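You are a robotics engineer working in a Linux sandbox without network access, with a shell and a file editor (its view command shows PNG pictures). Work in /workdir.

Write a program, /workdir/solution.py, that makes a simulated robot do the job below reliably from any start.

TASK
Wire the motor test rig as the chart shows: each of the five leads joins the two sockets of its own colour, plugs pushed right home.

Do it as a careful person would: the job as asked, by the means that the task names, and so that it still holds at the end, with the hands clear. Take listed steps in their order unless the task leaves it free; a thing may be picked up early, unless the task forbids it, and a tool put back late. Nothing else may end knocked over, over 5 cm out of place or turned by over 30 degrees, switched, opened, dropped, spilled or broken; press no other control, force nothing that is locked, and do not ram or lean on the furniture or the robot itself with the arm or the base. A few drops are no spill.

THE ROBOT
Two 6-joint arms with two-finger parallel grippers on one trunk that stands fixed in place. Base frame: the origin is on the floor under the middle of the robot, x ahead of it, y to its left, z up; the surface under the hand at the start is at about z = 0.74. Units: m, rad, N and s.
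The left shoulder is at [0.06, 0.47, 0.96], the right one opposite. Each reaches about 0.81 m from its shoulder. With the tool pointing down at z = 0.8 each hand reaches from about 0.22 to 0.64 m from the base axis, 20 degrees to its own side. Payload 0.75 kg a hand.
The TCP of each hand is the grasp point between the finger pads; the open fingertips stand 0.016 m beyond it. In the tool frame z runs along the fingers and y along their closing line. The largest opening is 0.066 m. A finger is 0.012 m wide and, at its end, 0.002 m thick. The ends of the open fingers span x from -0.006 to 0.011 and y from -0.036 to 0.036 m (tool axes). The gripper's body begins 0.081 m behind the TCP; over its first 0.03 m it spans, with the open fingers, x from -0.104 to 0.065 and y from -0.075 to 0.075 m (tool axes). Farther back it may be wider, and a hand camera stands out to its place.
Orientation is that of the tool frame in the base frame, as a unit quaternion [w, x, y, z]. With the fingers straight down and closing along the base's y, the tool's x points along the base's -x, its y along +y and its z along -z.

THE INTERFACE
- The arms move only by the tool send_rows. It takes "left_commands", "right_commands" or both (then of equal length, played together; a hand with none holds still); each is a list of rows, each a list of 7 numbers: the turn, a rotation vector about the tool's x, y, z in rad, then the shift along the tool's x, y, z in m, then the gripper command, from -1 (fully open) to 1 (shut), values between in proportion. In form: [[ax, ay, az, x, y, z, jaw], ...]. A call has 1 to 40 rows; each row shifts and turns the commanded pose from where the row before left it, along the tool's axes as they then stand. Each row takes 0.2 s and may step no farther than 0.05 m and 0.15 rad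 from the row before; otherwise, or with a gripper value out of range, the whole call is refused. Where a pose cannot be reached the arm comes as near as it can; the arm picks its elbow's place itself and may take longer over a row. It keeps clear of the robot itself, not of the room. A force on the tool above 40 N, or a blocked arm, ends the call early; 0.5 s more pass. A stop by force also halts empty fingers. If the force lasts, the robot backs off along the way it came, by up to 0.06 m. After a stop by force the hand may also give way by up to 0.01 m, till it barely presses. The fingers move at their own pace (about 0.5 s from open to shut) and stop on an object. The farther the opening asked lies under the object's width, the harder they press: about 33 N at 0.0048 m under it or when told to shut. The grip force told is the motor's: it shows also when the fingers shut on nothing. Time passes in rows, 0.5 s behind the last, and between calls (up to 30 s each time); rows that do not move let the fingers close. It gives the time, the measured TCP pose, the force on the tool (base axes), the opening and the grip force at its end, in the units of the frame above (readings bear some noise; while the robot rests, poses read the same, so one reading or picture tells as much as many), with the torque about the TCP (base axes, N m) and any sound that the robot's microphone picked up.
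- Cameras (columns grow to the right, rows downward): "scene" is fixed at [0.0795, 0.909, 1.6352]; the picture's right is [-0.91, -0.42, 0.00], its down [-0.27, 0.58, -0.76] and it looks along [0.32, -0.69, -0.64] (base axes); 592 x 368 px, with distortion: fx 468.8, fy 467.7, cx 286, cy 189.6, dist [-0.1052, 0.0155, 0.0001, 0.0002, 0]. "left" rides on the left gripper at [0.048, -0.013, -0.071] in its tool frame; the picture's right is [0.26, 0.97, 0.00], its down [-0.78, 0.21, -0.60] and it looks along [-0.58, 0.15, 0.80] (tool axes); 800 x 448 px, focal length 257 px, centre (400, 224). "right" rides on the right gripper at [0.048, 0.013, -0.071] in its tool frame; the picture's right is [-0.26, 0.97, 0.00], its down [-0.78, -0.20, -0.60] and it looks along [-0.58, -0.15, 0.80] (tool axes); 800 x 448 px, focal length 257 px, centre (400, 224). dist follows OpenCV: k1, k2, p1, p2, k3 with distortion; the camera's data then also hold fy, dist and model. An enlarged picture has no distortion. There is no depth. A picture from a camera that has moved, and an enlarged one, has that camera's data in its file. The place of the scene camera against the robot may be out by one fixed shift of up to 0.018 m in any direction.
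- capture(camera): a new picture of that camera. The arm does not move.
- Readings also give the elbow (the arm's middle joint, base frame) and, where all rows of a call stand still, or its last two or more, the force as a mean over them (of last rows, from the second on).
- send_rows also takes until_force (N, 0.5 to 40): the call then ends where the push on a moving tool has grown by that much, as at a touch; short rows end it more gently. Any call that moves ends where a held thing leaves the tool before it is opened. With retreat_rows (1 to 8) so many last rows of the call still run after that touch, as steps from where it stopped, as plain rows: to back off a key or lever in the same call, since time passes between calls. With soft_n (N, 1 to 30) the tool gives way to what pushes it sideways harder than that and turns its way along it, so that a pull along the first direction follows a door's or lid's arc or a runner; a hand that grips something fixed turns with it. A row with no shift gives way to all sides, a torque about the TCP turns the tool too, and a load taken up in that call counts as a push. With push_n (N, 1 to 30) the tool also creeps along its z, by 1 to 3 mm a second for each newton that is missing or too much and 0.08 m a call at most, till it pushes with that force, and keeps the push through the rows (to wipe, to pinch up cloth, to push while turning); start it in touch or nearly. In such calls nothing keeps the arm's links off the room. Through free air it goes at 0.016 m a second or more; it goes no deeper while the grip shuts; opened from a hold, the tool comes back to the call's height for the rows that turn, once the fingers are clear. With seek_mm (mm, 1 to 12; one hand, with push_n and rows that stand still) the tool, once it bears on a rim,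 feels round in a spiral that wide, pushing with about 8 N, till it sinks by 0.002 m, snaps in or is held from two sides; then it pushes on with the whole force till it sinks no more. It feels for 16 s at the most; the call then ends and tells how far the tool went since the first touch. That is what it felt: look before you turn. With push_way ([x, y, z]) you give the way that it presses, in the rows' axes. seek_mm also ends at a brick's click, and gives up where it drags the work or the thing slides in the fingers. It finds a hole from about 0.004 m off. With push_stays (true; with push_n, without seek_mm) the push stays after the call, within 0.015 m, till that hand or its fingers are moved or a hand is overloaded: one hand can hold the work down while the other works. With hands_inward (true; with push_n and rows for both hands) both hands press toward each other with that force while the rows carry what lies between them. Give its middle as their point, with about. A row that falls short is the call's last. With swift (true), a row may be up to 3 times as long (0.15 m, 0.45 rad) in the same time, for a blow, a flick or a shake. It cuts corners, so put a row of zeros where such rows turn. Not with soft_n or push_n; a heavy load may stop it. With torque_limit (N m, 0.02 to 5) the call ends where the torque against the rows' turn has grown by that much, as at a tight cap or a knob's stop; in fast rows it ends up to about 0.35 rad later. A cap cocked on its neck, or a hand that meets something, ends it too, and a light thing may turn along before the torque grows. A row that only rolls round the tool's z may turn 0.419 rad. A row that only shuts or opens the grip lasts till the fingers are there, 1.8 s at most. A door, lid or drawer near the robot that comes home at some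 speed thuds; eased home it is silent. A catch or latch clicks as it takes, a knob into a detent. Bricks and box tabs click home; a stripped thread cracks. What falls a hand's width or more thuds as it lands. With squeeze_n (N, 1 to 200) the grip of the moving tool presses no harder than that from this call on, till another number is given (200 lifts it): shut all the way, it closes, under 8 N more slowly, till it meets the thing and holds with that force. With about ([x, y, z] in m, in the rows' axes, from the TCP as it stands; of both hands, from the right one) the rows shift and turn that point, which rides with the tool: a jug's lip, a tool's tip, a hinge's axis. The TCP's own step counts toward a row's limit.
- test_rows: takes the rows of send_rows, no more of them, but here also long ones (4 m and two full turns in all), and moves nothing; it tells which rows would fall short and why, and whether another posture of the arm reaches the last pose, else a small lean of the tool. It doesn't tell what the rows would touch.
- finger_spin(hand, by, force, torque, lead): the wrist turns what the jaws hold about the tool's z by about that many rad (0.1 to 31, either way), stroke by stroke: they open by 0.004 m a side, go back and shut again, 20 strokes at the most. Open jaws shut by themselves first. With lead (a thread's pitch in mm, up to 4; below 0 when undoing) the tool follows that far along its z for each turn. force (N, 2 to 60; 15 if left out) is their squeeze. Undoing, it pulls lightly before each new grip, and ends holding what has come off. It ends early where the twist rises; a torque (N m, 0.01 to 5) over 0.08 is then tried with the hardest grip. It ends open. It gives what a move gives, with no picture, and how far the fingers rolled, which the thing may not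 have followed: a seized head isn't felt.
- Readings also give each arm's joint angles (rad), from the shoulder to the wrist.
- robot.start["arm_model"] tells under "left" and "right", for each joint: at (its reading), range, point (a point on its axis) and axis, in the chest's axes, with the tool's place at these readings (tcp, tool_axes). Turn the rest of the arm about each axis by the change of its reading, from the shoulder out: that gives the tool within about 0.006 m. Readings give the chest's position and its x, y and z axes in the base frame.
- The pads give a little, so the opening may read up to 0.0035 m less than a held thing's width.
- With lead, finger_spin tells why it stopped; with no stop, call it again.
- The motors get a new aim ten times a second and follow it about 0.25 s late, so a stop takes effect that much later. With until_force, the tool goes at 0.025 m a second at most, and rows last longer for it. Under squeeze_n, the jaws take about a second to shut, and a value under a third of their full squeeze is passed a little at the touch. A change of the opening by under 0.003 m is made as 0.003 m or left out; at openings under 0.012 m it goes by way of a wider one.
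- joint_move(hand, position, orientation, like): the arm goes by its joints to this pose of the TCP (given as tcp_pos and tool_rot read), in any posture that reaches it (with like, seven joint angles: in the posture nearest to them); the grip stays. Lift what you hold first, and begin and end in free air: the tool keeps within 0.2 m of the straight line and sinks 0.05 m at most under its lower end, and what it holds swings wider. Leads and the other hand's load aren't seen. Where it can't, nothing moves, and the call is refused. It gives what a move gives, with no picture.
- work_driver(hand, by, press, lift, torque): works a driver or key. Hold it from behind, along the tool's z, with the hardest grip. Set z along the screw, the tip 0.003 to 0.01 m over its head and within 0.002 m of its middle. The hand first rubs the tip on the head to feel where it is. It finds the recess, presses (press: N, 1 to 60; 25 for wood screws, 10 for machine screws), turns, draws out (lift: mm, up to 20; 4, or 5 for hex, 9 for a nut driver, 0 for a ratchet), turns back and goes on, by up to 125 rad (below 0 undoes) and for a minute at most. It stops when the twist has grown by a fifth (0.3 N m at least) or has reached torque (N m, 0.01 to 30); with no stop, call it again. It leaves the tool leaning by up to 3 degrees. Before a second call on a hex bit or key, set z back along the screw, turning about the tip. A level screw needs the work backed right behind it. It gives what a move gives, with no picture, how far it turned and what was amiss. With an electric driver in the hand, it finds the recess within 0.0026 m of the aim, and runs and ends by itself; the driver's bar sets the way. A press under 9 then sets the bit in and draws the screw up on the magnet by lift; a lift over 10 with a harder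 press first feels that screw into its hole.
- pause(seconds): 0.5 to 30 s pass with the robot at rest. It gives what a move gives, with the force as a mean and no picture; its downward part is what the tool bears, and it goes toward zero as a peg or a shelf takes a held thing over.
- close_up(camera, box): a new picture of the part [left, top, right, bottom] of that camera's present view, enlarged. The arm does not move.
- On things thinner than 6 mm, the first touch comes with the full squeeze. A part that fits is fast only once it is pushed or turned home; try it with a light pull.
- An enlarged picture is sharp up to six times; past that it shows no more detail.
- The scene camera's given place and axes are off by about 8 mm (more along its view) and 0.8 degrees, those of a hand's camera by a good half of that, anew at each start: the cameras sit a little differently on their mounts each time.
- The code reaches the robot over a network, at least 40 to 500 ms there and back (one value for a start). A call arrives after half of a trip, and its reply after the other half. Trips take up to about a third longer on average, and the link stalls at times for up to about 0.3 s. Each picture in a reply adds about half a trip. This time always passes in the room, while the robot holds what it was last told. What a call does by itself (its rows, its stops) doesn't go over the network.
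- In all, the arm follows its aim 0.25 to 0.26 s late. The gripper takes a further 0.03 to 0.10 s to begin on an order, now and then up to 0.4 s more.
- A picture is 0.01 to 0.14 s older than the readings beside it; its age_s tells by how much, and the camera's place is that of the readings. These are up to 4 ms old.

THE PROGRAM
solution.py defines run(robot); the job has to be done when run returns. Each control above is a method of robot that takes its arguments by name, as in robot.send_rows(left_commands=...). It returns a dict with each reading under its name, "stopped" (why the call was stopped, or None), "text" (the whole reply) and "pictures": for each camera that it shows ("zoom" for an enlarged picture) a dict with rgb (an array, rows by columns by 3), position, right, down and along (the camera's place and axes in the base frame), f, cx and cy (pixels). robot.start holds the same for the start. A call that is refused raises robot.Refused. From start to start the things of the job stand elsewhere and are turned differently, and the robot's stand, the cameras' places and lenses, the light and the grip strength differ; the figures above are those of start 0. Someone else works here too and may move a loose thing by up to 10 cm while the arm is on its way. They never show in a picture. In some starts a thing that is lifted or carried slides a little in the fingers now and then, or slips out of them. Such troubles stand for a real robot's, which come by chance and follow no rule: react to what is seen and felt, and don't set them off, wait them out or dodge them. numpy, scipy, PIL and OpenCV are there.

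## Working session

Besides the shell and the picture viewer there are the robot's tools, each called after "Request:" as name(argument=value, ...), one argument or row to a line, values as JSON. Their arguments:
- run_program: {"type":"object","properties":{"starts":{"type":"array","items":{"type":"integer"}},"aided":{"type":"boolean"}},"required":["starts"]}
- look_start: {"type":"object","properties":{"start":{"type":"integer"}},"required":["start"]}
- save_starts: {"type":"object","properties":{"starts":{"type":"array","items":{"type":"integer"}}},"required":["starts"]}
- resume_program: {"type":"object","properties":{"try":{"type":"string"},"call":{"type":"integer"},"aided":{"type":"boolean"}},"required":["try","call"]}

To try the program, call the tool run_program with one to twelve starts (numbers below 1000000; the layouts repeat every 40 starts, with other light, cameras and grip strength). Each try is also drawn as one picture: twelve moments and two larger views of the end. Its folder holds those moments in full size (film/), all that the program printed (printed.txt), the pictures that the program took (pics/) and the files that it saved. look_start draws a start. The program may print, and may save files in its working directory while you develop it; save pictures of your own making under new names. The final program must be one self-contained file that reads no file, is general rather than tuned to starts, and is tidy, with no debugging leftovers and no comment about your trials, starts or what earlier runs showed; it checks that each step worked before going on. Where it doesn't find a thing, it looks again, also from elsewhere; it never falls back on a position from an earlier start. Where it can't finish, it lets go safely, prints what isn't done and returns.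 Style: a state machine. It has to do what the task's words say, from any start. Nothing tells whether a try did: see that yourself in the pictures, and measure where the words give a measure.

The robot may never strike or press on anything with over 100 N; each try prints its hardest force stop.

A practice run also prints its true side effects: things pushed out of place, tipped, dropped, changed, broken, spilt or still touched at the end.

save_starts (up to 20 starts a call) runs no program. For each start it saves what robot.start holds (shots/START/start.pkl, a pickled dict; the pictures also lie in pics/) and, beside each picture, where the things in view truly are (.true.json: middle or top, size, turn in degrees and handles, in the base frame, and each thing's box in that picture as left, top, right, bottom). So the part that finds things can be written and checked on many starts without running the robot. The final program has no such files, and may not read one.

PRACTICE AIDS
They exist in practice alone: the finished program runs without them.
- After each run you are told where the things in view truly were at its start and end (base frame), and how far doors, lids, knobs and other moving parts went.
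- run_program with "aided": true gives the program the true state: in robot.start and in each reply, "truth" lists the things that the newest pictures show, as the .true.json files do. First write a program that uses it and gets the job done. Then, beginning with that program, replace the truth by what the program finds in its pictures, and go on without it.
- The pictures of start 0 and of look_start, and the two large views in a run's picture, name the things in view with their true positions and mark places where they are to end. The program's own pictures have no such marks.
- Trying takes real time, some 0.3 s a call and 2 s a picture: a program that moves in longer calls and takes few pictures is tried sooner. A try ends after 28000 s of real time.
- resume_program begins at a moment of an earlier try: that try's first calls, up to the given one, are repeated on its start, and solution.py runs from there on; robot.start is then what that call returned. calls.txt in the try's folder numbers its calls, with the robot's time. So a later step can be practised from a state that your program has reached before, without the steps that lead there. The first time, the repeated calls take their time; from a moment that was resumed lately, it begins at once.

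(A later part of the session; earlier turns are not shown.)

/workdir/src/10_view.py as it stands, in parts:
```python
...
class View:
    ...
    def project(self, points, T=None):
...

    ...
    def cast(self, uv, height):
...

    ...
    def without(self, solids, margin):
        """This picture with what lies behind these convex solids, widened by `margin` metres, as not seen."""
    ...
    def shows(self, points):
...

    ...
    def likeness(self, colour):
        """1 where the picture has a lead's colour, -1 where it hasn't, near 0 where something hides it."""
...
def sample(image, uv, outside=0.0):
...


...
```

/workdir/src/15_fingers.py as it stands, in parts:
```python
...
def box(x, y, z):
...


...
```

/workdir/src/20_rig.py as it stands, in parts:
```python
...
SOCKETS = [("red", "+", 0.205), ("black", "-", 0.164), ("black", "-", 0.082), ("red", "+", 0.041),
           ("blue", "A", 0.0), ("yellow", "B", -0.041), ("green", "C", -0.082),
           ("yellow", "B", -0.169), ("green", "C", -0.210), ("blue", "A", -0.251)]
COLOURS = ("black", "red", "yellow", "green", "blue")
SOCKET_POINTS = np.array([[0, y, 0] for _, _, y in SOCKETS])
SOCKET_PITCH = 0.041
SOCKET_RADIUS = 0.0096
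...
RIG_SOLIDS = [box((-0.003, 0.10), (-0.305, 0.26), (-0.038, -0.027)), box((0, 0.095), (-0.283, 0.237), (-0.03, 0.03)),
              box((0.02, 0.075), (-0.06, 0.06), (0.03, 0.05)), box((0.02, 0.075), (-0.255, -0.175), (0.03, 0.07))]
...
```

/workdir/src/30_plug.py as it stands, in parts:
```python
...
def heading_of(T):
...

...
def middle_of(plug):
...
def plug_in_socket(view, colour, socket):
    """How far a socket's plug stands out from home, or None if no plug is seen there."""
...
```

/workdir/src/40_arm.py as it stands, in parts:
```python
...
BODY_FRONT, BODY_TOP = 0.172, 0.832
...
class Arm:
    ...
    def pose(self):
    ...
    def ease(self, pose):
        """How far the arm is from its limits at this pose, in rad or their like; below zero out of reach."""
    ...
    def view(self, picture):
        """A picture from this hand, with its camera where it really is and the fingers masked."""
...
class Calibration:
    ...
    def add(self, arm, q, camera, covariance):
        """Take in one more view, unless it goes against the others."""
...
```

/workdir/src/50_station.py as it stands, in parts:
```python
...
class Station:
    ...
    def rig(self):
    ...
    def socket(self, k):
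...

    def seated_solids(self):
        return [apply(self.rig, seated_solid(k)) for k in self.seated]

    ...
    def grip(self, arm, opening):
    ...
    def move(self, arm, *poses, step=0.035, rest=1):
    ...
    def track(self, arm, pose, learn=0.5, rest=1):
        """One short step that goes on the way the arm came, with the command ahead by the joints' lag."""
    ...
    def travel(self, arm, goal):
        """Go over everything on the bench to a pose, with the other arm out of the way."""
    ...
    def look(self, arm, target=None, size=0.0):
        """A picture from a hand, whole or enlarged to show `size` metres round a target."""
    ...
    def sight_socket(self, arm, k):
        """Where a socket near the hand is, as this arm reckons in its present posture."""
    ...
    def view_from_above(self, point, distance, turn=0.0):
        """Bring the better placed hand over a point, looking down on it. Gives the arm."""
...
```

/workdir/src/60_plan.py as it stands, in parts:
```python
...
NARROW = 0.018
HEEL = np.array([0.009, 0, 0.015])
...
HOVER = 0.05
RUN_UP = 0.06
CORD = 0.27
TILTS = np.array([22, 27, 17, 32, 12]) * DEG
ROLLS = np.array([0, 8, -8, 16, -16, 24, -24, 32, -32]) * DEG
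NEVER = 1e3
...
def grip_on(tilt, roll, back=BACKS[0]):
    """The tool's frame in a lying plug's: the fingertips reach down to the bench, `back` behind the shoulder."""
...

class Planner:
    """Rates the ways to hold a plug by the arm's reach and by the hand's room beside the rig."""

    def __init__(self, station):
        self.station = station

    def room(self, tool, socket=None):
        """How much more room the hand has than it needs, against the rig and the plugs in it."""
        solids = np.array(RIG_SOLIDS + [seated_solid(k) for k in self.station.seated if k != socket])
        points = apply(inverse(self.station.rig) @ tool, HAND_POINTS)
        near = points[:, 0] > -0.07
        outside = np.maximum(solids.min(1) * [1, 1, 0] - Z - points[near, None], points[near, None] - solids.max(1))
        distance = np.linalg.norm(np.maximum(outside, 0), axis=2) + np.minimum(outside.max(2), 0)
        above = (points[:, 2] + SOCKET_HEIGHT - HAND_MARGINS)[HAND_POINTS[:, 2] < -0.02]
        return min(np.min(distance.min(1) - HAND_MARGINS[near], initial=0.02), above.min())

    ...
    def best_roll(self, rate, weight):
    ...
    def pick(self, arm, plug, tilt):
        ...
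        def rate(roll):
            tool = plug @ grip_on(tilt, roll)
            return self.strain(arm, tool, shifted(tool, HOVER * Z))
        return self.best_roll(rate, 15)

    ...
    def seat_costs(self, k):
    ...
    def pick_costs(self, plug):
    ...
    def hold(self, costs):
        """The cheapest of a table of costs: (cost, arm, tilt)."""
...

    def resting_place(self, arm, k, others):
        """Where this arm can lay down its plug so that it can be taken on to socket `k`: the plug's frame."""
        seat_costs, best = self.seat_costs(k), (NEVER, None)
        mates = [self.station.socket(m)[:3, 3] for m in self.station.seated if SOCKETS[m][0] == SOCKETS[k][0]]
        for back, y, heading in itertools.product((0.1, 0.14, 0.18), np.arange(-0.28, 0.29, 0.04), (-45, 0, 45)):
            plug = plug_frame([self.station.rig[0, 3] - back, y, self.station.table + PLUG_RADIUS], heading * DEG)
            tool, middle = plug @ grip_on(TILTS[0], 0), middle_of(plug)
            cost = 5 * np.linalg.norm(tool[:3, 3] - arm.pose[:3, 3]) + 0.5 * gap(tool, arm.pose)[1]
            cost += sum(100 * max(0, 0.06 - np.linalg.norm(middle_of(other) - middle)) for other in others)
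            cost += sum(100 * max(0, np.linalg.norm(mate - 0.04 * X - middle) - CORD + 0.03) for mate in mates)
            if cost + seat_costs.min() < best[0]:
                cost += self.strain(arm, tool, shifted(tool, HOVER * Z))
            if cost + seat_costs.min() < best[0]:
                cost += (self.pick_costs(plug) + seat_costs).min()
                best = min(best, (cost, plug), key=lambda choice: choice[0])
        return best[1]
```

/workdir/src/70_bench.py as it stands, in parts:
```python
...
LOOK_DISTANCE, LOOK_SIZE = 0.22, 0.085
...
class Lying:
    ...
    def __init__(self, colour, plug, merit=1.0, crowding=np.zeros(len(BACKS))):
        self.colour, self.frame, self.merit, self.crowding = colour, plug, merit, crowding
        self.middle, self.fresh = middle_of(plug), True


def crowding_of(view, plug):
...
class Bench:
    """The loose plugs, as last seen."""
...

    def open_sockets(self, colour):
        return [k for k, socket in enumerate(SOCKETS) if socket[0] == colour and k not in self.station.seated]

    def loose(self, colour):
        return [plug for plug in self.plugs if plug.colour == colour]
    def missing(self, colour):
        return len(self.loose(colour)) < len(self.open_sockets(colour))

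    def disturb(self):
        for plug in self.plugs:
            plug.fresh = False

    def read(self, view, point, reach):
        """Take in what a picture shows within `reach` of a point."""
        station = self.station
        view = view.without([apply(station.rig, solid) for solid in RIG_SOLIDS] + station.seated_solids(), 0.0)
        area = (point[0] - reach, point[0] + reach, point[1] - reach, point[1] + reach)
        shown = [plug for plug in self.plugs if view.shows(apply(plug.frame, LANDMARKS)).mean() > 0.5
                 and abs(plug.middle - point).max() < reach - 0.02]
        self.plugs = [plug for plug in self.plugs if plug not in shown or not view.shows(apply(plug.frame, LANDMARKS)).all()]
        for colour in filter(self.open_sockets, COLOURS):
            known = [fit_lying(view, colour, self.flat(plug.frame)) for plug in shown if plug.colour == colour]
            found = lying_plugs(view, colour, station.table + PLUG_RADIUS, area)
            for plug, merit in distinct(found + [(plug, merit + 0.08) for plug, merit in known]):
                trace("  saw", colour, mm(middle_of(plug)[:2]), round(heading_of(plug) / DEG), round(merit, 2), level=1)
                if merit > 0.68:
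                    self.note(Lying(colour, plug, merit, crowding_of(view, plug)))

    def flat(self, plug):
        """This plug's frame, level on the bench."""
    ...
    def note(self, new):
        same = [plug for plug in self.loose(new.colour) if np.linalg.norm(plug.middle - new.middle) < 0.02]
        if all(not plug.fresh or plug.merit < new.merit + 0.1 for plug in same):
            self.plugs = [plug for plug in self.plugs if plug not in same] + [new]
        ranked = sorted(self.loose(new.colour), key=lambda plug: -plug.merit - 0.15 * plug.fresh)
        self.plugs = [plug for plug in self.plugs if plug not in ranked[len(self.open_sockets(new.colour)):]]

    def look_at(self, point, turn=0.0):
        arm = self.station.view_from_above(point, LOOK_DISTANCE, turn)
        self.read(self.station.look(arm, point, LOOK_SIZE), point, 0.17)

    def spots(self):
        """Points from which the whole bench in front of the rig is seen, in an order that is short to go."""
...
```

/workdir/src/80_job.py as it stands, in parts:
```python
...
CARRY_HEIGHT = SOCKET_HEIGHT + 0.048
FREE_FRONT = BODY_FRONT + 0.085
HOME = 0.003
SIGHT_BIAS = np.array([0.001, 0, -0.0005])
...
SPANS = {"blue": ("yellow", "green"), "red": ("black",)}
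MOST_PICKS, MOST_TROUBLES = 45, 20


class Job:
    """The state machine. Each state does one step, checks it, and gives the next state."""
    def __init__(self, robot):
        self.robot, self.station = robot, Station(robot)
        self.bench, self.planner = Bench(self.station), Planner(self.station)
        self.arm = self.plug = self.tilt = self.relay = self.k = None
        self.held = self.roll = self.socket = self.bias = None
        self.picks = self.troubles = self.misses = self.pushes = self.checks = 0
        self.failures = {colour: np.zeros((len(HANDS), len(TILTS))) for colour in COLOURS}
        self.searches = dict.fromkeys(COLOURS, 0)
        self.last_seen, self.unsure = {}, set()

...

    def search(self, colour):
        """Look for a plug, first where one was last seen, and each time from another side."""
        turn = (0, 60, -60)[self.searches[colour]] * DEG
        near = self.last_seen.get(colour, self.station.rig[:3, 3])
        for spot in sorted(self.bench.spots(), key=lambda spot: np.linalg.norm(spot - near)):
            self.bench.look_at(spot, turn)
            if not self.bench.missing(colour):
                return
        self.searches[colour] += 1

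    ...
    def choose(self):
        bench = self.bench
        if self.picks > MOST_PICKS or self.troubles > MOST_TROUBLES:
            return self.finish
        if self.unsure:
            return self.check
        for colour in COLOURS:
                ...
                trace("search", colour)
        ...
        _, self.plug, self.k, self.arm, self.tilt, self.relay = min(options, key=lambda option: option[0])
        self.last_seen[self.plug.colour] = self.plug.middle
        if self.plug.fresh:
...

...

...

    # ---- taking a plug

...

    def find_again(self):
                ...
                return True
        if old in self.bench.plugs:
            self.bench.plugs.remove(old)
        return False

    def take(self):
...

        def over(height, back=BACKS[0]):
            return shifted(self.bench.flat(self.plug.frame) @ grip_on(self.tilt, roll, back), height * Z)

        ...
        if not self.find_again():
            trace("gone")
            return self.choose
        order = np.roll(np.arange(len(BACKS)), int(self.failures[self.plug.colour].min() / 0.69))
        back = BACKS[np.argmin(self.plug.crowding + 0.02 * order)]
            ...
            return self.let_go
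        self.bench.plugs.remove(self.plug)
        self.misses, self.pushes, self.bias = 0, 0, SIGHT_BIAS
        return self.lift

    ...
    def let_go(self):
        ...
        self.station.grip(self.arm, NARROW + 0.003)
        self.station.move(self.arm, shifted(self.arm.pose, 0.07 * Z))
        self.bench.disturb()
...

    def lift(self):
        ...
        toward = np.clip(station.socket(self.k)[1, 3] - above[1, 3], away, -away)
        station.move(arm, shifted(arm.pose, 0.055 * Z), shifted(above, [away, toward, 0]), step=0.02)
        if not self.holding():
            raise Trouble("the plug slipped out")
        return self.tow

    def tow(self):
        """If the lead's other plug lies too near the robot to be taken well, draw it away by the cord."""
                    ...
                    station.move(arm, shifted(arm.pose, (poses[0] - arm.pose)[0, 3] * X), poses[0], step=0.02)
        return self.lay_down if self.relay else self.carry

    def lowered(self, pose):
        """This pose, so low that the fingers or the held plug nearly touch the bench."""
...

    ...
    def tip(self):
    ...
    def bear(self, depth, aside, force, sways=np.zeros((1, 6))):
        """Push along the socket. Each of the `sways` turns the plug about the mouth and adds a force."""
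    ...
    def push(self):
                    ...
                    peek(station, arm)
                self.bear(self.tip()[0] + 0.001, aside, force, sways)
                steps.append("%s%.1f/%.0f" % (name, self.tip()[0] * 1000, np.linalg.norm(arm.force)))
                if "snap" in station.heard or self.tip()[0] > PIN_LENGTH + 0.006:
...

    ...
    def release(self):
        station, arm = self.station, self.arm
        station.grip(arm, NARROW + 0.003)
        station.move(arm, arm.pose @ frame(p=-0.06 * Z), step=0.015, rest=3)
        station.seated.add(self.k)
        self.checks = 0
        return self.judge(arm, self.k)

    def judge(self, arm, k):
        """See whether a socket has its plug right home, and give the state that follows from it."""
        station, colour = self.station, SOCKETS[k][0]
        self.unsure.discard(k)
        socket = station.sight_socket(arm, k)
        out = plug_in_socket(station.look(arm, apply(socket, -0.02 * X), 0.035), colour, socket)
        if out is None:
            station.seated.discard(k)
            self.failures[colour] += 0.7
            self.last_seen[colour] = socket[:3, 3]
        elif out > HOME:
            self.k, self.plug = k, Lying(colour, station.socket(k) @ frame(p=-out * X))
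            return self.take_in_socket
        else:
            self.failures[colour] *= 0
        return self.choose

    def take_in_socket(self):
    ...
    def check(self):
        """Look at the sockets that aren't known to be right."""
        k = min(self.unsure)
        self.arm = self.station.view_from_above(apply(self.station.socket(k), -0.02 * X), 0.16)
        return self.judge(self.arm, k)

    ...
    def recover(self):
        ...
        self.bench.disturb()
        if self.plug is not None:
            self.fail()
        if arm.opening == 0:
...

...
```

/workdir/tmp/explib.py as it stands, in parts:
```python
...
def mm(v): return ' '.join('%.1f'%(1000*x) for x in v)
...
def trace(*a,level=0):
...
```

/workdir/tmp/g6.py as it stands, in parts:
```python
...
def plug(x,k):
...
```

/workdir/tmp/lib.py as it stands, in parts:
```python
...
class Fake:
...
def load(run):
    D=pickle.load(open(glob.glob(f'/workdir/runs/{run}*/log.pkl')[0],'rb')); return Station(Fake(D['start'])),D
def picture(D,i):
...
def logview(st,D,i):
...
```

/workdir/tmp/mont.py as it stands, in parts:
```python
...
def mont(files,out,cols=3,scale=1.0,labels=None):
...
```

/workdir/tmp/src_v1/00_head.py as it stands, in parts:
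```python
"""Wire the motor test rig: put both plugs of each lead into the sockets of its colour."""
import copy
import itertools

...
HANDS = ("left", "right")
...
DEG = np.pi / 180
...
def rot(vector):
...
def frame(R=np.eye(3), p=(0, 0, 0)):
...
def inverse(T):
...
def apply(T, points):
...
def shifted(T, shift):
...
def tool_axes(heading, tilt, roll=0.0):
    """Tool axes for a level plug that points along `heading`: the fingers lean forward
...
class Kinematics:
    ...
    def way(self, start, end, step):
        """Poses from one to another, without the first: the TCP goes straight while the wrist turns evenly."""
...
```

```bash
cd /workdir && rm -rf tmp/src_v2 && cp -r src tmp/src_v2 && cat > src/35_cord.py <<'E'


# ---------------------------------------------------------------- cords

CORD, CORD_RADIUS, CORD_STEP = 0.3, 0.002, 0.006
TAIL_END = -0.038 * X
LOOP_REACH = 0.17
RING = np.array([[r * np.cos(a), r * np.sin(a), 0] for r in (0.3, 0.65, 1) for a in np.arange(0, 360, 30) * DEG])


def likeness_in(views, colour, points):
    """A colour's likeness at these points, from several pictures together."""
    each = np.array([sample(view.likeness(colour), view.project(points)) for view in views])
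    return np.where(each.max(0) > 0, each.max(0), each.min(0))


def clutter(views, colour, points, radius):
    """The share of the bench round each point that the other leads cover."""
    around = points[:, None] + radius * RING
    return (np.max([likeness_in(views, other, around) for other in COLOURS if other != colour], axis=0) > 0.2).mean(1)


def follow_cord(views, colour, plug, table):
    """The way of a cord from its plug's tail on: points CORD_STEP apart, and how well each is seen."""
    bends, tail = np.linspace(-0.45, 0.45, 7), apply(plug, TAIL_END)
    ways, headings, merits = tail[None, None], np.array([heading_of(plug) + np.pi]), np.zeros(1)
    for length in np.arange(CORD_STEP, CORD, CORD_STEP):
        merits, headings = (merits[:, None] - 2 * bends ** 2).ravel(), (headings[:, None] + bends).ravel()
        ways, axes = np.repeat(ways, len(bends), 0), np.stack([np.cos(headings), np.sin(headings), 0 * headings], 1)
        ahead = ways[:, -1] + CORD_STEP * axes
        ahead[:, 2] = np.interp(length, (0.02, 0.15), (tail[2], table + CORD_RADIUS))
        seen = likeness_in(views, colour, ahead[:, None] + np.cross(Z, axes)[:, None] * [[-0.0014], [0], [0.0014]]).mean(1)
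        again = np.linalg.norm(ways[:, :-2] - ahead[:, None], axis=2).min(1, initial=1) < CORD_STEP
        merits += np.where(again, -0.5, seen)
        order = np.argsort(-merits)
        cells = np.round(np.c_[ahead[:, :2] / 0.0015, headings / 0.3])[order]
        keep = order[np.sort(np.unique(cells, axis=0, return_index=True)[1])[:500]]
        ways, headings, merits = np.concatenate([ways, ahead[:, None]], 1)[keep], headings[keep], merits[keep]
    return ways[0], likeness_in(views, colour, ways[0])


def trailed(point, ways, length):
    """Where a thing at `point` ends when a cord of this length draws it along each of these ways."""
    for ahead in ways:
        slack = point - ahead
        point = ahead + slack * np.minimum(1, length / (np.linalg.norm(slack, axis=1, keepdims=True) + 1e-9))
    return point


def blocks(m, points):
    """Whether a plug in socket `m` keeps the fingers from plugs at these points of the rig's frame."""
    return (points[..., 0] > -0.065) & (abs(points[..., 1] - SOCKET_POINTS[m, 1]) < 0.06)


def cuts_off(m, points, k):
    """Whether the cord from socket `m` lies across the way from these points of the rig's frame to socket `k`.
    That matters only between the supply's leads and the motor's."""
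    beyond = np.sign(k - m) * (points[..., 1] - SOCKET_POINTS[m, 1]) > -0.02
    return beyond & (points[..., 0] > -LOOP_REACH) & ((SOCKETS[m][0] in SUPPLY) != (SOCKETS[k][0] in SUPPLY))
E
python3 - <<'E'
import re
p='/workdir/src/20_rig.py'; s=open(p).read()
s=s.replace('''COLOURS = ("black", "red", "yellow", "green", "blue")
''','''COLOURS = ("black", "red", "yellow", "green", "blue")
SUPPLY = ("black", "red")
''')
open(p,'w').write(s)
E
cat > tmp/m4.py <<'E'
exec(open('/workdir/tmp/lib.py').read())
COL={'black':(255,255,255),'red':(0,0,255),'yellow':(0,255,255),'green':(0,255,0),'blue':(255,128,0)}
ims=[]
for run,lo,hi in (('016_start3',29,51),('016_start1',29,58),('016_start27',29,57),('016_start3',356,390)):
    st,D=load(run); B=Bench(st); views=[]
    for i in range(lo,hi):
        if D['log'][i]['name']=='close_up':
            v,a=logview(st,D,i); pt=v.cast(np.array([400.,224]),st.table); B.read(v,pt,0.17)
            views.append(v.without([apply(st.rig,s) for s in RIG_SOLIDS]+st.seated_solids(),0.0))
    xs,ys=np.arange(0.55,0.17,-0.001),np.arange(0.38,-0.42,-0.001)
    P=np.stack(np.broadcast_arrays(xs[:,None],ys,st.table+0.002),-1)
    acc=sum(sample(v.rgb,v.project(P))*sample(v.free,v.project(P))[...,None] for v in views); w=sum(sample(v.free,v.project(P)) for v in views)
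    im=(255*(acc/(w[...,None]+1e-6))**0.8)[:,:,::-1].astype(np.uint8).copy()
    t=time.time()
    org=[(p.colour,p.frame) for p in B.plugs if p is B.loose(p.colour)[0]]+[(SOCKETS[k][0],st.socket(k)) for k in st.seated if B.open_sockets(SOCKETS[k][0])]
    for c,f in org:
        cord,seen=follow_cord(views,c,f,st.table)
        for q,s in zip(cord,seen): cv2.circle(im,(int((0.38-q[1])*1000),int((0.55-q[0])*1000)),2 if s>0.5 else 1,COL[c] if s>0.5 else (255,0,255),-1)
    print(run,len(views),len(org),time.time()-t)
    ims.append(im)
mont(ims,'tmp/o.png',2,1.0,[0,1,2,3])
E
python3 tmp/m4.py
```

```text
016_start3 10 5 2.4225802421569824
016_start1 12 5 2.7116875648498535
016_start27 14 5 2.998582363128662
016_start3 14 4 2.4022581577301025
```

View /workdir/tmp/o.png

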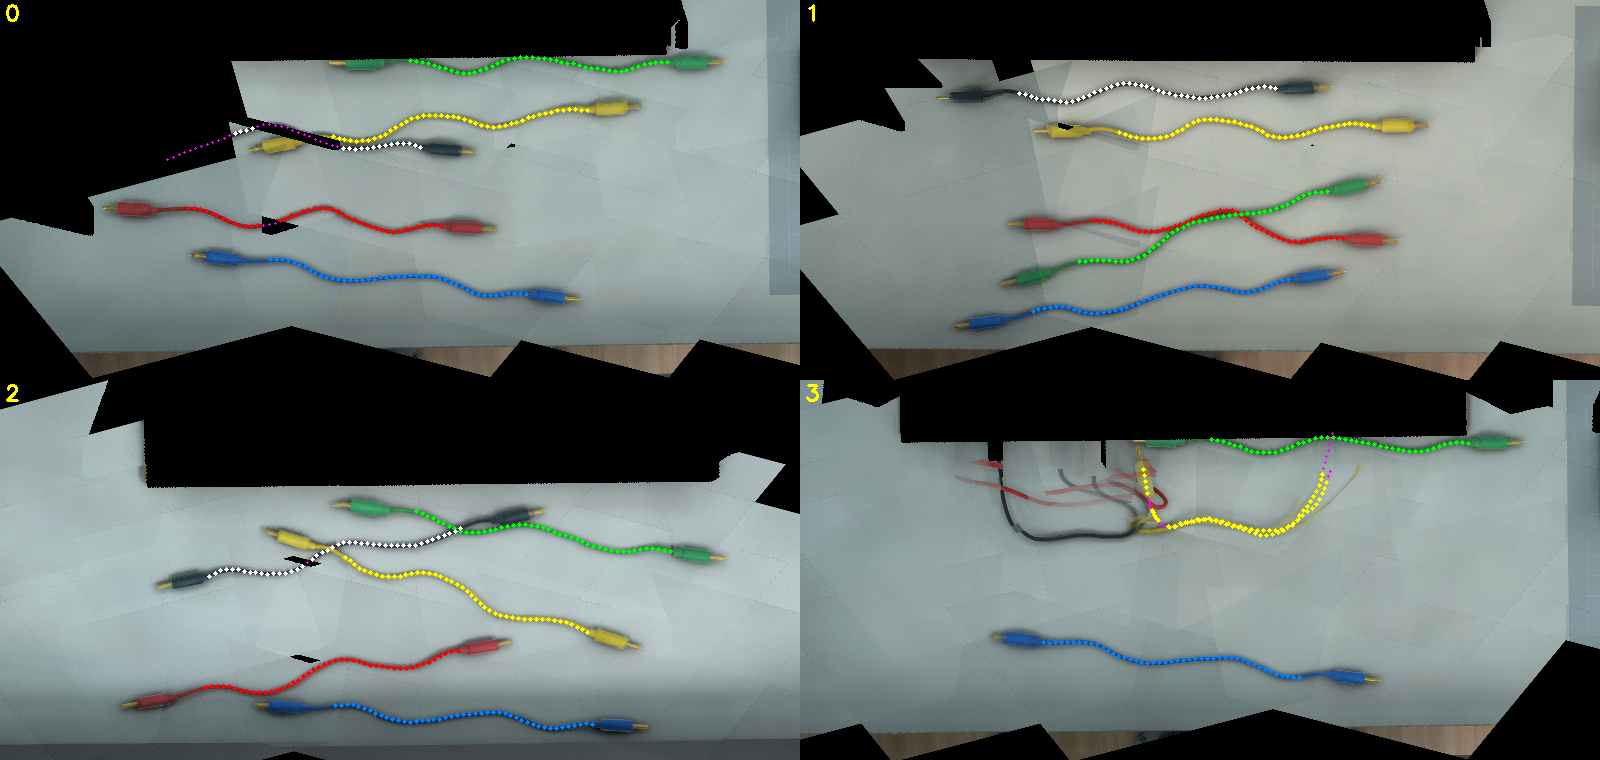

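```bash
cd /workdir && sed -i "s#runs/{run}\*/log.pkl#runs/{run}/log.pkl#" tmp/lib.py && python3 - <<'E'
def edit(p,*pairs):
    p='/workdir/src/'+p; s=open(p).read()
    for a,b in pairs:
        assert s.count(a)==1,(p,a,s.count(a))
        s=s.replace(a,b)
    open(p,'w').write(s)
edit('35_cord.py',("= 0.3, 0.002, 0.006","= 0.32, 0.002, 0.006"))
edit('60_plan.py',
("CORD = 0.27\n","FREE_FRONT = BODY_FRONT + 0.085\n"),
('''class Planner:''','''def pinch_on(point, heading, tilt):
    """The tool's frame with the fingertips down on the bench, at either side of a point of a cord."""
    R = tool_axes(heading, tilt)
    return frame(R, point - CORD_RADIUS * Z - R @ HEEL)


class Planner:'''),
('''    def room(self, tool''','''    def above(self, pose, height):
        """A pose raised by a height; near the rig it also draws away from the panels."""
        near = pose[0, 3] > self.station.rig[0, 3] - 0.05
        return shifted(pose, [-0.5 * near * max(0, height - 0.012), 0, height])

    def room(self, tool'''),
('''            return self.strain(arm, tool, shifted(tool, HOVER * Z))
        return self.best_roll(rate, 15)''','''            return self.strain(arm, tool, self.above(tool, HOVER))
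        return self.best_roll(rate, 15)'''),
('''    def resting_place(''','''    def trapped(self, points, k):
        """Whether a finished lead lies between these points and socket `k`."""
        station, local = self.station, apply(inverse(self.station.rig), points)
        return sum(cuts_off(m, local, k) for m in station.seated if not station.open_sockets(SOCKETS[m][0])) > 0

    def awkward(self, points, k):
        """What it costs later if the plug for socket `k` lies at these points."""
        x, y, _ = apply(inverse(self.station.rig), points).T
        beyond = [x + 0.09, FREE_FRONT - points[..., 0], abs(y + 0.015) - 0.33]
        return 100 * np.maximum(beyond, 0).sum(0) + 4 * self.trapped(points, k)

    def hauls(self, point, ends, views):
        """The places to which a point of a cord may be drawn, and their costs. `ends` are the lead's plugs,
        as (middle, length of cord up to it, socket); the first is to be moved."""
        station = self.station
        goals = box(station.rig[0, 3] - np.arange(0.07, 0.35, 0.03), station.rig[1, 3] + np.arange(-0.37, 0.35, 0.03), point[2:])
        corners = np.where([True, False, False], goals, point)
        ways = np.vstack([np.linspace(point + 0 * goals, corners, 6), np.linspace(corners, goals, 8)])
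        costs = 4 * np.linalg.norm(goals - point, axis=1)
        for n, (middle, length, k) in enumerate(ends):
            if k in station.seated:
                taut = np.linalg.norm(ways - middle, axis=2).max(0) - max(length - 0.06, np.linalg.norm(point - middle))
                costs += NEVER * (taut > 0.005)
            else:
                places = trailed(middle, ways, length)
                costs += self.awkward(places, k) + 4 * clutter(views, SOCKETS[k][0], places, 0.025)
                costs += 100 * np.maximum(0.05 * (n == 0) - np.linalg.norm(places - middle, axis=1), 0)
        return goals, costs

    def fetch(self, cord, costs, ends, views):
        """How to draw a plug to a better place by its cord, whose points have these costs: (arm, pinch, goal).
        `ends` are the lead's plugs, as (middle, length of cord from it to each point, socket)."""
        choices, best = [], (NEVER / 2, None)
        for i in np.nonzero(costs < NEVER)[0]:
            goals, hauls = self.hauls(cord[i], [(middle, lengths[i], k) for middle, lengths, k in ends], views)
            choices.append((costs[i] + hauls.min(), i, goals, costs[i] + hauls))
        for least, i, goals, totals in sorted(choices, key=lambda choice: choice[0]):
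            along = np.arctan2(*(cord[i + 1] - cord[i - 1])[1::-1])
            for askew, tilt, back, arm in itertools.product(
                    (0, 25, -25, 50, -50), (15, 28, 40), (0, 180), self.station.arms.values()):
                cost = 0.0008 * (askew ** 2 + (tilt - 15) ** 2)
                if least + cost < best[0]:
                    pinch = pinch_on(cord[i], along + (askew + back) * DEG, tilt * DEG)
                    cost += self.strain(arm, pinch, self.above(pinch, HOVER))
                for j in np.argsort(totals)[:40]:
                    if totals[j] + cost >= best[0]:
                        break
                    goal = shifted(pinch, goals[j] - cord[i])
                    if arm.ease(goal) > 0.15 and self.room(goal) > 0.003:
                        best = (totals[j] + cost, (arm, pinch, goal))
        trace("  fetch cost", round(best[0], 1), "least", round(min([c[0] for c in choices] + [NEVER]), 1), len(choices))
        return best[1]

    def resting_place('''),
("middle) - CORD + 0.03) for mate in mates)","middle) - CORD + 0.08) for mate in mates) + self.awkward(middle, k)"),
("cost += self.strain(arm, tool, shifted(tool, HOVER * Z))","cost += self.strain(arm, tool, self.above(tool, HOVER))"),
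)
edit('50_station.py',
('''    def seated_solids(self):''','''    def open_sockets(self, colour):
        return [k for k, socket in enumerate(SOCKETS) if socket[0] == colour and k not in self.seated]

    def seated_solids(self):'''))
edit('70_bench.py',
('''    def open_sockets(self, colour):
        return [k for k, socket in enumerate(SOCKETS) if socket[0] == colour and k not in self.station.seated]

''',''),
("< len(self.open_sockets(colour))","< len(self.station.open_sockets(colour))"),
("filter(self.open_sockets, COLOURS)","filter(station.open_sockets, COLOURS)"),
("ranked[len(self.open_sockets(new.colour)):]","ranked[len(self.station.open_sockets(new.colour)):]"),
('''"""Take in what a picture shows within `reach` of a point."""''','''"""Take in what a picture shows within `reach` of a point. Gives it with the rig masked."""'''),
('''crowding_of(view, plug)))
''','''crowding_of(view, plug)))
        return view
'''),
('''        self.read(self.station.look(arm, point, LOOK_SIZE), point, 0.17)
''','''        return self.read(self.station.look(arm, point, LOOK_SIZE), point, 0.17)

    def cord(self, colour, plug):
        """Look along a plug's cord. Gives its points, how well each is seen, and the pictures."""
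        views, point = [], apply(plug, -0.1 * X)
        for _ in range(4):
            views.append(self.look_at(np.r_[point[:2], self.station.table]))
            cord, seen = follow_cord(views, colour, plug, self.station.table)
            hidden = ndimage.minimum_filter1d(~np.any([view.shows(cord) for view in views], axis=0), 5)[8:-8]
            if not hidden.any():
                break
            point = cord[12 + hidden.argmax()]
        return cord, seen, views
'''))
edit('80_job.py',
("FREE_FRONT = BODY_FRONT + 0.085\n",""),
("MOST_PICKS, MOST_TROUBLES = 45, 20\n",'''MOST_PICKS, MOST_TROUBLES = 60, 25
SIDES = np.array([0, 60, -60]) * DEG

# A way to go on with a plug. `strain` tells how hard it is to take; `relay` that it is laid down on the way.
Option = collections.namedtuple("Option", "cost strain plug k arm tilt relay")
'''),
("self.arm = self.plug = self.tilt","self.colour = self.arm = self.plug = self.tilt"),
('''        self.searches = dict.fromkeys(COLOURS, 0)
        self.last_seen, self.unsure = {}, set()''','''        self.efforts, self.looks = collections.Counter(), collections.Counter()
        self.last_seen, self.unsure = {}, set()'''))
s=open('/workdir/src/80_job.py').read()
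a=s.index("    def search(self, colour):"); b=s.index("    # ---- taking a plug")
s=s[:a]+'''    def search(self):
        """Look for a plug, first where one was last seen, and each time from another side."""
        trace("search", self.colour)
        near = self.last_seen.get(self.colour, self.station.rig[:3, 3])
        for spot in sorted(self.bench.spots(), key=lambda spot: np.linalg.norm(spot - near)):
            self.bench.look_at(spot, SIDES[self.efforts[self.colour] // 2 % len(SIDES)])
            if not self.bench.missing(self.colour):
                return self.choose
        self.efforts[self.colour] += 1
        self.plug = None
        return self.fetch

    # ---- choosing

    def choose(self):
        if self.picks > MOST_PICKS or self.troubles > MOST_TROUBLES:
            return self.finish
        if self.unsure:
            return self.check
        options = sorted(map(self.option, self.bench.plugs), key=lambda option: option.cost)
        best = options[0] if options and options[0].cost < NEVER / 2 else None
        hopeful = [colour for colour in COLOURS if self.efforts[colour] < (3 if best else 8)]
        for self.colour in filter(self.bench.missing, hopeful):
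            return self.search
        for option in options:
            in_the_way = best and option is not best and blocks(best.k, self.on_rig(option.plug))
            if option.plug.colour in hopeful and (option.strain > 7 or in_the_way):
                return self.adopt(option, self.fetch)
        if best:
            return self.adopt(best, self.take)
        self.checks += 1
        self.unsure = set(self.station.seated)
        return self.check if self.checks == 1 and self.unsure else self.finish

    def adopt(self, option, state):
        """Go on with an option, unless its plug has to be looked at again first."""
        _, _, self.plug, self.k, self.arm, self.tilt, self.relay = option
        self.colour = self.plug.colour
        self.last_seen[self.colour] = self.plug.middle
        if self.plug.fresh:
            return state
        self.bench.look_at(self.plug.middle)
        self.bench.forget(self.plug)
        return self.choose

    def on_rig(self, plug):
        return apply(inverse(self.station.rig), plug.middle)

    def target(self, plug):
        """The socket for a plug: of a lead's two, the left one goes to the left."""
        mates = [other.middle[1] for other in self.bench.loose(plug.colour) if other is not plug]
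        leftmost = plug.middle[1] > mates[0] if mates else plug.frame[1, 0] > 0
        return self.station.open_sockets(plug.colour)[0 if leftmost else -1]

    def option(self, plug):
        """The best way to go on with a plug. Plugs near the rig go first, and those that others would cut off."""
        planner, k, failures = self.planner, self.target(plug), self.failures[plug.colour]
        picks, seats = planner.pick_costs(plug.frame), planner.seat_costs(k)
        relay = (picks + failures).min() + seats.min() + 5 < (picks + failures + seats).min()
        cost, arm, tilt = planner.hold(picks + failures + (seats.min() + 5 if relay else seats))
        strain = picks.min() + 8 * planner.trapped(plug.middle, k) + 8 * (failures.min() > 2)
        last, depth = len(self.station.open_sockets(plug.colour)) == 1, -self.on_rig(plug)[0]
        cost += 4 * depth - 120 * max(0, 0.09 - depth) + 15 * plug.crowding.min() - 4 * last
        cost += 3 * any(map(self.station.open_sockets, SPANS.get(plug.colour, ())))
        cost -= 2 * any(cuts_off(m, self.on_rig(plug), k) for m in range(len(SOCKETS)))
        filled = [m for m, socket in enumerate(SOCKETS) if m == k or last and socket[0] == plug.colour]
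        for other in self.bench.plugs:
            if other is not plug:
                cost += 5 * blocks(k, self.on_rig(other))
                cost += (1 + 9 * last) * any(cuts_off(m, self.on_rig(other), self.target(other)) for m in filled)
        return Option(cost, strain, plug, k, arm, tilt, relay)

    def fail(self):
        """Make the hold that has just failed, and the like of it, dearer for this lead."""
        costs = self.failures[self.colour]
        costs += 0.7
        costs[HANDS.index(self.arm.hand)] += 0.5 + 1.5 * (TILTS == self.tilt)

    # ---- drawing a plug out by its cord

    def plan_fetch(self):
        """Follow the cord from the chosen plug or, if that isn't found, from its mate: (arm, pinch, goal) or None."""
        station, bench, colour = self.station, self.bench, self.colour
        mates = [(plug.frame, self.target(plug)) for plug in bench.loose(colour) if plug is not self.plug]
        mates += [(station.socket(k), k) for k in station.seated if SOCKETS[k][0] == colour]
        if not self.plug and not mates:
            return None
        cord, seen, views = bench.cord(colour, self.plug.frame if self.plug else mates[0][0])
        if not self.plug:
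            cord, seen = cord[::-1], seen[::-1]
            self.k = next(k for k in station.open_sockets(colour) if k != mates[0][1])
        lengths = CORD_STEP * np.arange(len(cord)) + 0.02
        ends = [(self.plug.middle if self.plug else cord[0], lengths, self.k)]
        ends += [(middle_of(mate), lengths[::-1], k) for mate, k in mates[:1]]
        usable = (ndimage.minimum_filter1d(seen, 3, mode="constant") > 0.5) & (cord[:, 2] < station.table + 0.012)
        usable &= (np.arange(len(cord)) % 2 == self.efforts[colour] % 2) & (np.minimum(lengths, lengths[::-1]) > 0.035)
        costs = np.where(usable, 8 * lengths + 25 * clutter(views, colour, cord, 0.016), NEVER)
        costs += sum(3 * (np.linalg.norm(cord - point, axis=1) < 0.025) for point in self.pinched)
        return self.planner.fetch(cord, costs, ends, views)

    def fetch(self):
        """Pinch the cord of a plug that can't be taken where it lies, and draw it into the open."""
        station, above = self.station, self.planner.above
        self.efforts[self.colour] += 1
        self.failures[self.colour] *= 0.4
        trace("fetch", self.colour, self.plug and mm(self.plug.middle[:2]))
        plan = self.plan_fetch()
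        if plan is None:
            return self.choose
        arm, pinch, goal = plan
        self.arm, arm.opening = arm, NARROW
        self.picks += 1
        self.pinched.append(apply(pinch, HEEL))
        station.travel(arm, above(pinch, HOVER))
        for height in (0.035, 0.022, 0.013, 0.006, 0.001, -0.002):
            station.track(arm, above(pinch, height))
        station.grip(arm, 0)
        trace("  pinch", arm.hand, mm(pinch[:2, 3]), "heading", round(heading_of(pinch @ frame(rot(Y * np.pi))) / DEG), "tilt",
              round(np.arccos(-pinch[2, 2]) / DEG), "off", mm((arm.pose - pinch)[:3, 3]), "w", arm.width, "to", mm(goal[:2, 3]))
        if 0.0007 < arm.width < 0.0115:
            corner = shifted(pinch, (goal - pinch)[0, 3] * X)
            station.move(arm, above(pinch, 0.035), shifted(corner, 0.045 * Z), shifted(goal, 0.045 * Z), step=0.015)
            station.move(arm, shifted(goal, 0.012 * Z), step=0.015)
            trace("  drawn w", arm.width)
            self.bench.plugs = [plug for plug in self.bench.plugs if plug.colour != self.colour]
            self.last_seen[self.colour] = (pinch[:3, 3] + goal[:3, 3]) / 2
        return self.let_go

'''+s[b:]
a=s.index("    def tow(self):"); b=s.index("    def lowered(")
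s=s[:a]+s[b:]
s=s.replace("self.plug.colour","self.colour").replace("self.colour = self.colour\n","self.colour = self.plug.colour\n")
open('/workdir/src/80_job.py','w').write(s)
edit('00_head.py',("import copy\n","import collections\nimport copy\n"))
edit('70_bench.py',('''    def disturb(self):''','''    def forget(self, plug):
        self.plugs = [other for other in self.plugs if other is not plug]

    def disturb(self):'''))
edit('80_job.py',
("self.last_seen, self.unsure = {}, set()","self.last_seen, self.unsure, self.pinched = {}, set(), []"),
('''        if old in self.bench.plugs:
            self.bench.plugs.remove(old)
''','''        self.bench.forget(old)
'''),
("return shifted(self.bench.flat(self.plug.frame) @ grip_on(self.tilt, roll, back), height * Z)","return self.planner.above(self.bench.flat(self.plug.frame) @ grip_on(self.tilt, roll, back), height)"),
('''            trace("gone")
''','''            trace("gone")
            self.fail()
'''),
("self.bench.plugs.remove(self.plug)\n        self.misses","self.bench.forget(self.plug)\n        self.misses"),
("self.station.move(self.arm, shifted(self.arm.pose, 0.07 * Z))","self.station.move(self.arm, shifted(self.arm.pose, 0.012 * Z), self.planner.above(self.arm.pose, 0.07))"),
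("station.move(arm, shifted(arm.pose, 0.055 * Z), shifted(above","station.move(arm, self.planner.above(arm.pose, 0.055), shifted(above"),
("        return self.tow\n","        return self.lay_down if self.relay else self.carry\n"),
('''                self.bear(self.tip()[0] + 0.001, aside, force, sways)
''','''                most = min(force, most + (32 - np.linalg.norm(arm.force)) / 2) if force > 11 else force
                self.bear(self.tip()[0] + 0.001, aside, most, sways)
'''),
('''        self.unsure.discard(k)
        socket = station.sight_socket(arm, k)
        out = plug_in_socket(station.look(arm, apply(socket, -0.02 * X), 0.035), colour, socket)
        if out is None:
''','''        socket = station.sight_socket(arm, k)
        out = plug_in_socket(station.look(arm, apply(socket, -0.02 * X), 0.035), colour, socket)
        self.looks[k] += 1
        if (out is None or out > HOME) and self.looks[k] < (len(SIDES) if out is None else 2):
            return self.check
        self.unsure.discard(k)
        self.colour, self.looks[k] = colour, 0
        if out is None:
'''),
('''        station.grip(arm, NARROW + 0.003)
        station.move(arm, arm.pose @ frame(p=-0.06 * Z), step=0.015, rest=3)
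        station.seated.add(self.k)
        self.checks = 0
''','''        station.seated.add(self.k)
        self.unsure, self.checks = self.unsure | {self.k}, 0
        station.grip(arm, NARROW + 0.003)
        station.move(arm, arm.pose @ frame(p=-0.06 * Z), step=0.015, rest=3)
'''),
('''            self.failures[colour] *= 0
''','''            self.failures[colour] *= 0
            self.efforts[colour] = 0
'''),
('''        k = min(self.unsure)
        self.arm = self.station.view_from_above(apply(self.station.socket(k), -0.02 * X), 0.16)
''','''        k = max(sorted(self.unsure), key=self.looks.__getitem__)
        self.arm = self.station.view_from_above(apply(self.station.socket(k), -0.02 * X), 0.16, SIDES[self.looks[k]])
'''),
('''        if self.plug is not None:
            self.fail()''','''        if self.colour:
            self.fail()'''),
)
E
grep -n "self.colour" src/80_job.py | head -60
```

```text
23:        self.colour = self.arm = self.plug = self.tilt = self.relay = self.k = None
59:        trace("search", self.colour)
60:        near = self.last_seen.get(self.colour, self.station.rig[:3, 3])
62:            self.bench.look_at(spot, SIDES[self.efforts[self.colour] // 2 % len(SIDES)])
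63:            if not self.bench.missing(self.colour):
65:        self.efforts[self.colour] += 1
79:        for self.colour in filter(self.bench.missing, hopeful):
94:        self.colour = self.plug.colour
95:        self.last_seen[self.colour] = self.plug.middle
131:        costs = self.failures[self.colour]
139:        station, bench, colour = self.station, self.bench, self.colour
160:        self.efforts[self.colour] += 1
161:        self.failures[self.colour] *= 0.4
162:        trace("fetch", self.colour, self.plug and mm(self.plug.middle[:2]))
181:            self.bench.plugs = [plug for plug in self.bench.plugs if plug.colour != self.colour]
182:            self.last_seen[self.colour] = (pinch[:3, 3] + goal[:3, 3]) / 2
206:        trace("take", self.colour, mm(self.plug.middle[:2]), round(heading_of(self.plug.frame) / DEG), "->", self.k,
219:        order = np.roll(np.arange(len(BACKS)), int(self.failures[self.colour].min() / 0.69))
279:        self.bench.note(Lying(self.colour, arm.pose @ self.held))
321:        held, share = held_plug(view, self.colour, arm.pose, before)
405:        self.colour, self.looks[k] = colour, 0
422:        _, arm, self.tilt = self.planner.hold(self.planner.seat_costs(self.k) + self.failures[self.colour])
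449:        if self.colour:
452:            self.last_seen[self.colour] = arm.pose[:3, 3]
```

```bash
cd /workdir && python3 - <<'E'
p='/workdir/src/80_job.py'; s=open(p).read()
s=s.replace("if (out is None or out > HOME) and self.looks[k] < (len(SIDES) if out is None else 2):","if out is None and self.looks[k] < len(SIDES):")
open(p,'w').write(s)
E
cat > tmp/m5.py <<'E'
exec(open('/workdir/tmp/lib.py').read())
ims=[]
for run,lo,hi in (('016_start3',29,52),('016_start1',29,97),('016_start27',29,66),('016_start3',356,390),('016_start2',29,52),('016_start27',385,412)):
    st,D=load(run); J=Job(Fake(D['start'])); J.station=st; J.bench=B=Bench(st); J.planner=Planner(st); views=[]
    for i in range(lo,hi):
        if D['log'][i]['name']=='close_up':
            v,a=logview(st,D,i); pt=v.cast(np.array([400.,224]),st.table); views.append((pt,B.read(v,pt,0.17)))
    B.look_at=lambda point,turn=0: min(views,key=lambda pv:np.linalg.norm(pv[0]-point))[1]
    vs=[v for _,v in views]
    xs,ys=np.arange(0.55,0.17,-0.001),np.arange(0.38,-0.42,-0.001)
    P=np.stack(np.broadcast_arrays(xs[:,None],ys,st.table+0.002),-1)
    acc=sum(sample(v.rgb,v.project(P))*sample(v.free,v.project(P))[...,None] for v in vs); w=sum(sample(v.free,v.project(P)) for v in vs)
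    im=(255*(acc/(w[...,None]+1e-6))**0.8)[:,:,::-1].astype(np.uint8).copy()
    px=lambda q:(int((0.38-q[1])*1000),int((0.55-q[0])*1000))
    t=time.time(); opts=sorted(map(J.option,B.plugs),key=lambda o:o.cost)
    print(run,'t %.1f'%(time.time()-t),' | '.join('%s>%d %.1f/%.1f'%(o.plug.colour,o.k,o.cost,o.strain) for o in opts))
    for o in opts:
        if o.strain>7 or (o is not opts[0] and blocks(opts[0].k,J.on_rig(o.plug))):
            J.adopt(o,None); t=time.time(); plan=J.plan_fetch()
            if plan:
                arm,pinch,goal=plan
                print('  ',o.plug.colour,arm.hand,round(heading_of(pinch @ frame(rot(Y * np.pi))) / DEG),round(np.arccos(-pinch[2, 2]) / DEG),'room %.4f ease %.2f'%(J.planner.room(pinch),arm.ease(pinch)),'t %.1f'%(time.time()-t))
                cv2.arrowedLine(im,px(apply(pinch,HEEL)),px(apply(goal,HEEL)),(255,0,255),1); cv2.circle(im,px(o.plug.middle),12,(255,0,255),1)
    ims.append(im)
mont(ims,'tmp/o.png',2,1.0,range(6))
E
python3 tmp/m5.py
```

```text
016_start3 t 0.3 black>1 -2.7/0.0 | yellow>7 -1.7/0.3 | black>2 1.0/1.3 | green>6 5.3/13.6 | yellow>5 7.6/0.7 | blue>9 9.6/0.3 | red>0 10.0/0.0 | blue>4 10.3/0.0 | red>3 10.7/0.2 | green>8 995.7/1000.0
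  fetch cost 5.8 least 1.4 24
   green right -23 28 room 0.0005 ease 0.31 t 1.2
  fetch cost 5.8 least 1.6 20
   green right -22 28 room -0.0000 ease 0.32 t 0.7
016_start1 t 0.2 green>6 0.5/2.5 | green>8 1.2/9.9 | yellow>5 1.5/0.3 | yellow>7 3.2/0.0 | red>0 4.1/0.2 | blue>4 4.2/0.0 | black>1 6.0/0.1 | red>3 6.8/0.0 | blue>9 8.9/0.0
  fetch cost 3.7 least 1.6 22
   green right -39 28 room 0.0034 ease 0.40 t 0.8
016_start27 t 0.3 yellow>5 -1.7/0.3 | green>6 -0.3/1.8 | green>8 -0.2/0.3 | yellow>7 3.0/0.3 | red>0 7.4/1.7 | black>1 7.6/0.2 | black>2 9.9/0.7 | red>3 10.9/0.0 | blue>4 17.6/3.5 | blue>9 1012.1/1000.0
  fetch cost 6.5 least 4.0 24
   blue left -139 28 room 0.0200 ease 0.48 t 0.9
016_start3 t 0.2 yellow>5 -4.4/1.4 | blue>9 4.5/0.3 | blue>4 9.3/0.0 | green>8 990.8/1000.0
  fetch cost 4.7 least 1.2 17
   green right -31 40 room 0.0005 ease 0.52 t 0.7
016_start2 t 0.2 black>1 -4.9/0.6 | yellow>7 -0.8/0.3 | green>8 0.8/0.0 | yellow>5 1.7/2.7 | green>6 2.2/0.3 | blue>9 4.1/0.0 | red>0 5.5/0.0 | blue>4 6.1/0.0 | black>2 7.3/1.5 | red>3 15.0/0.0
016_start27 t 0.0 
```

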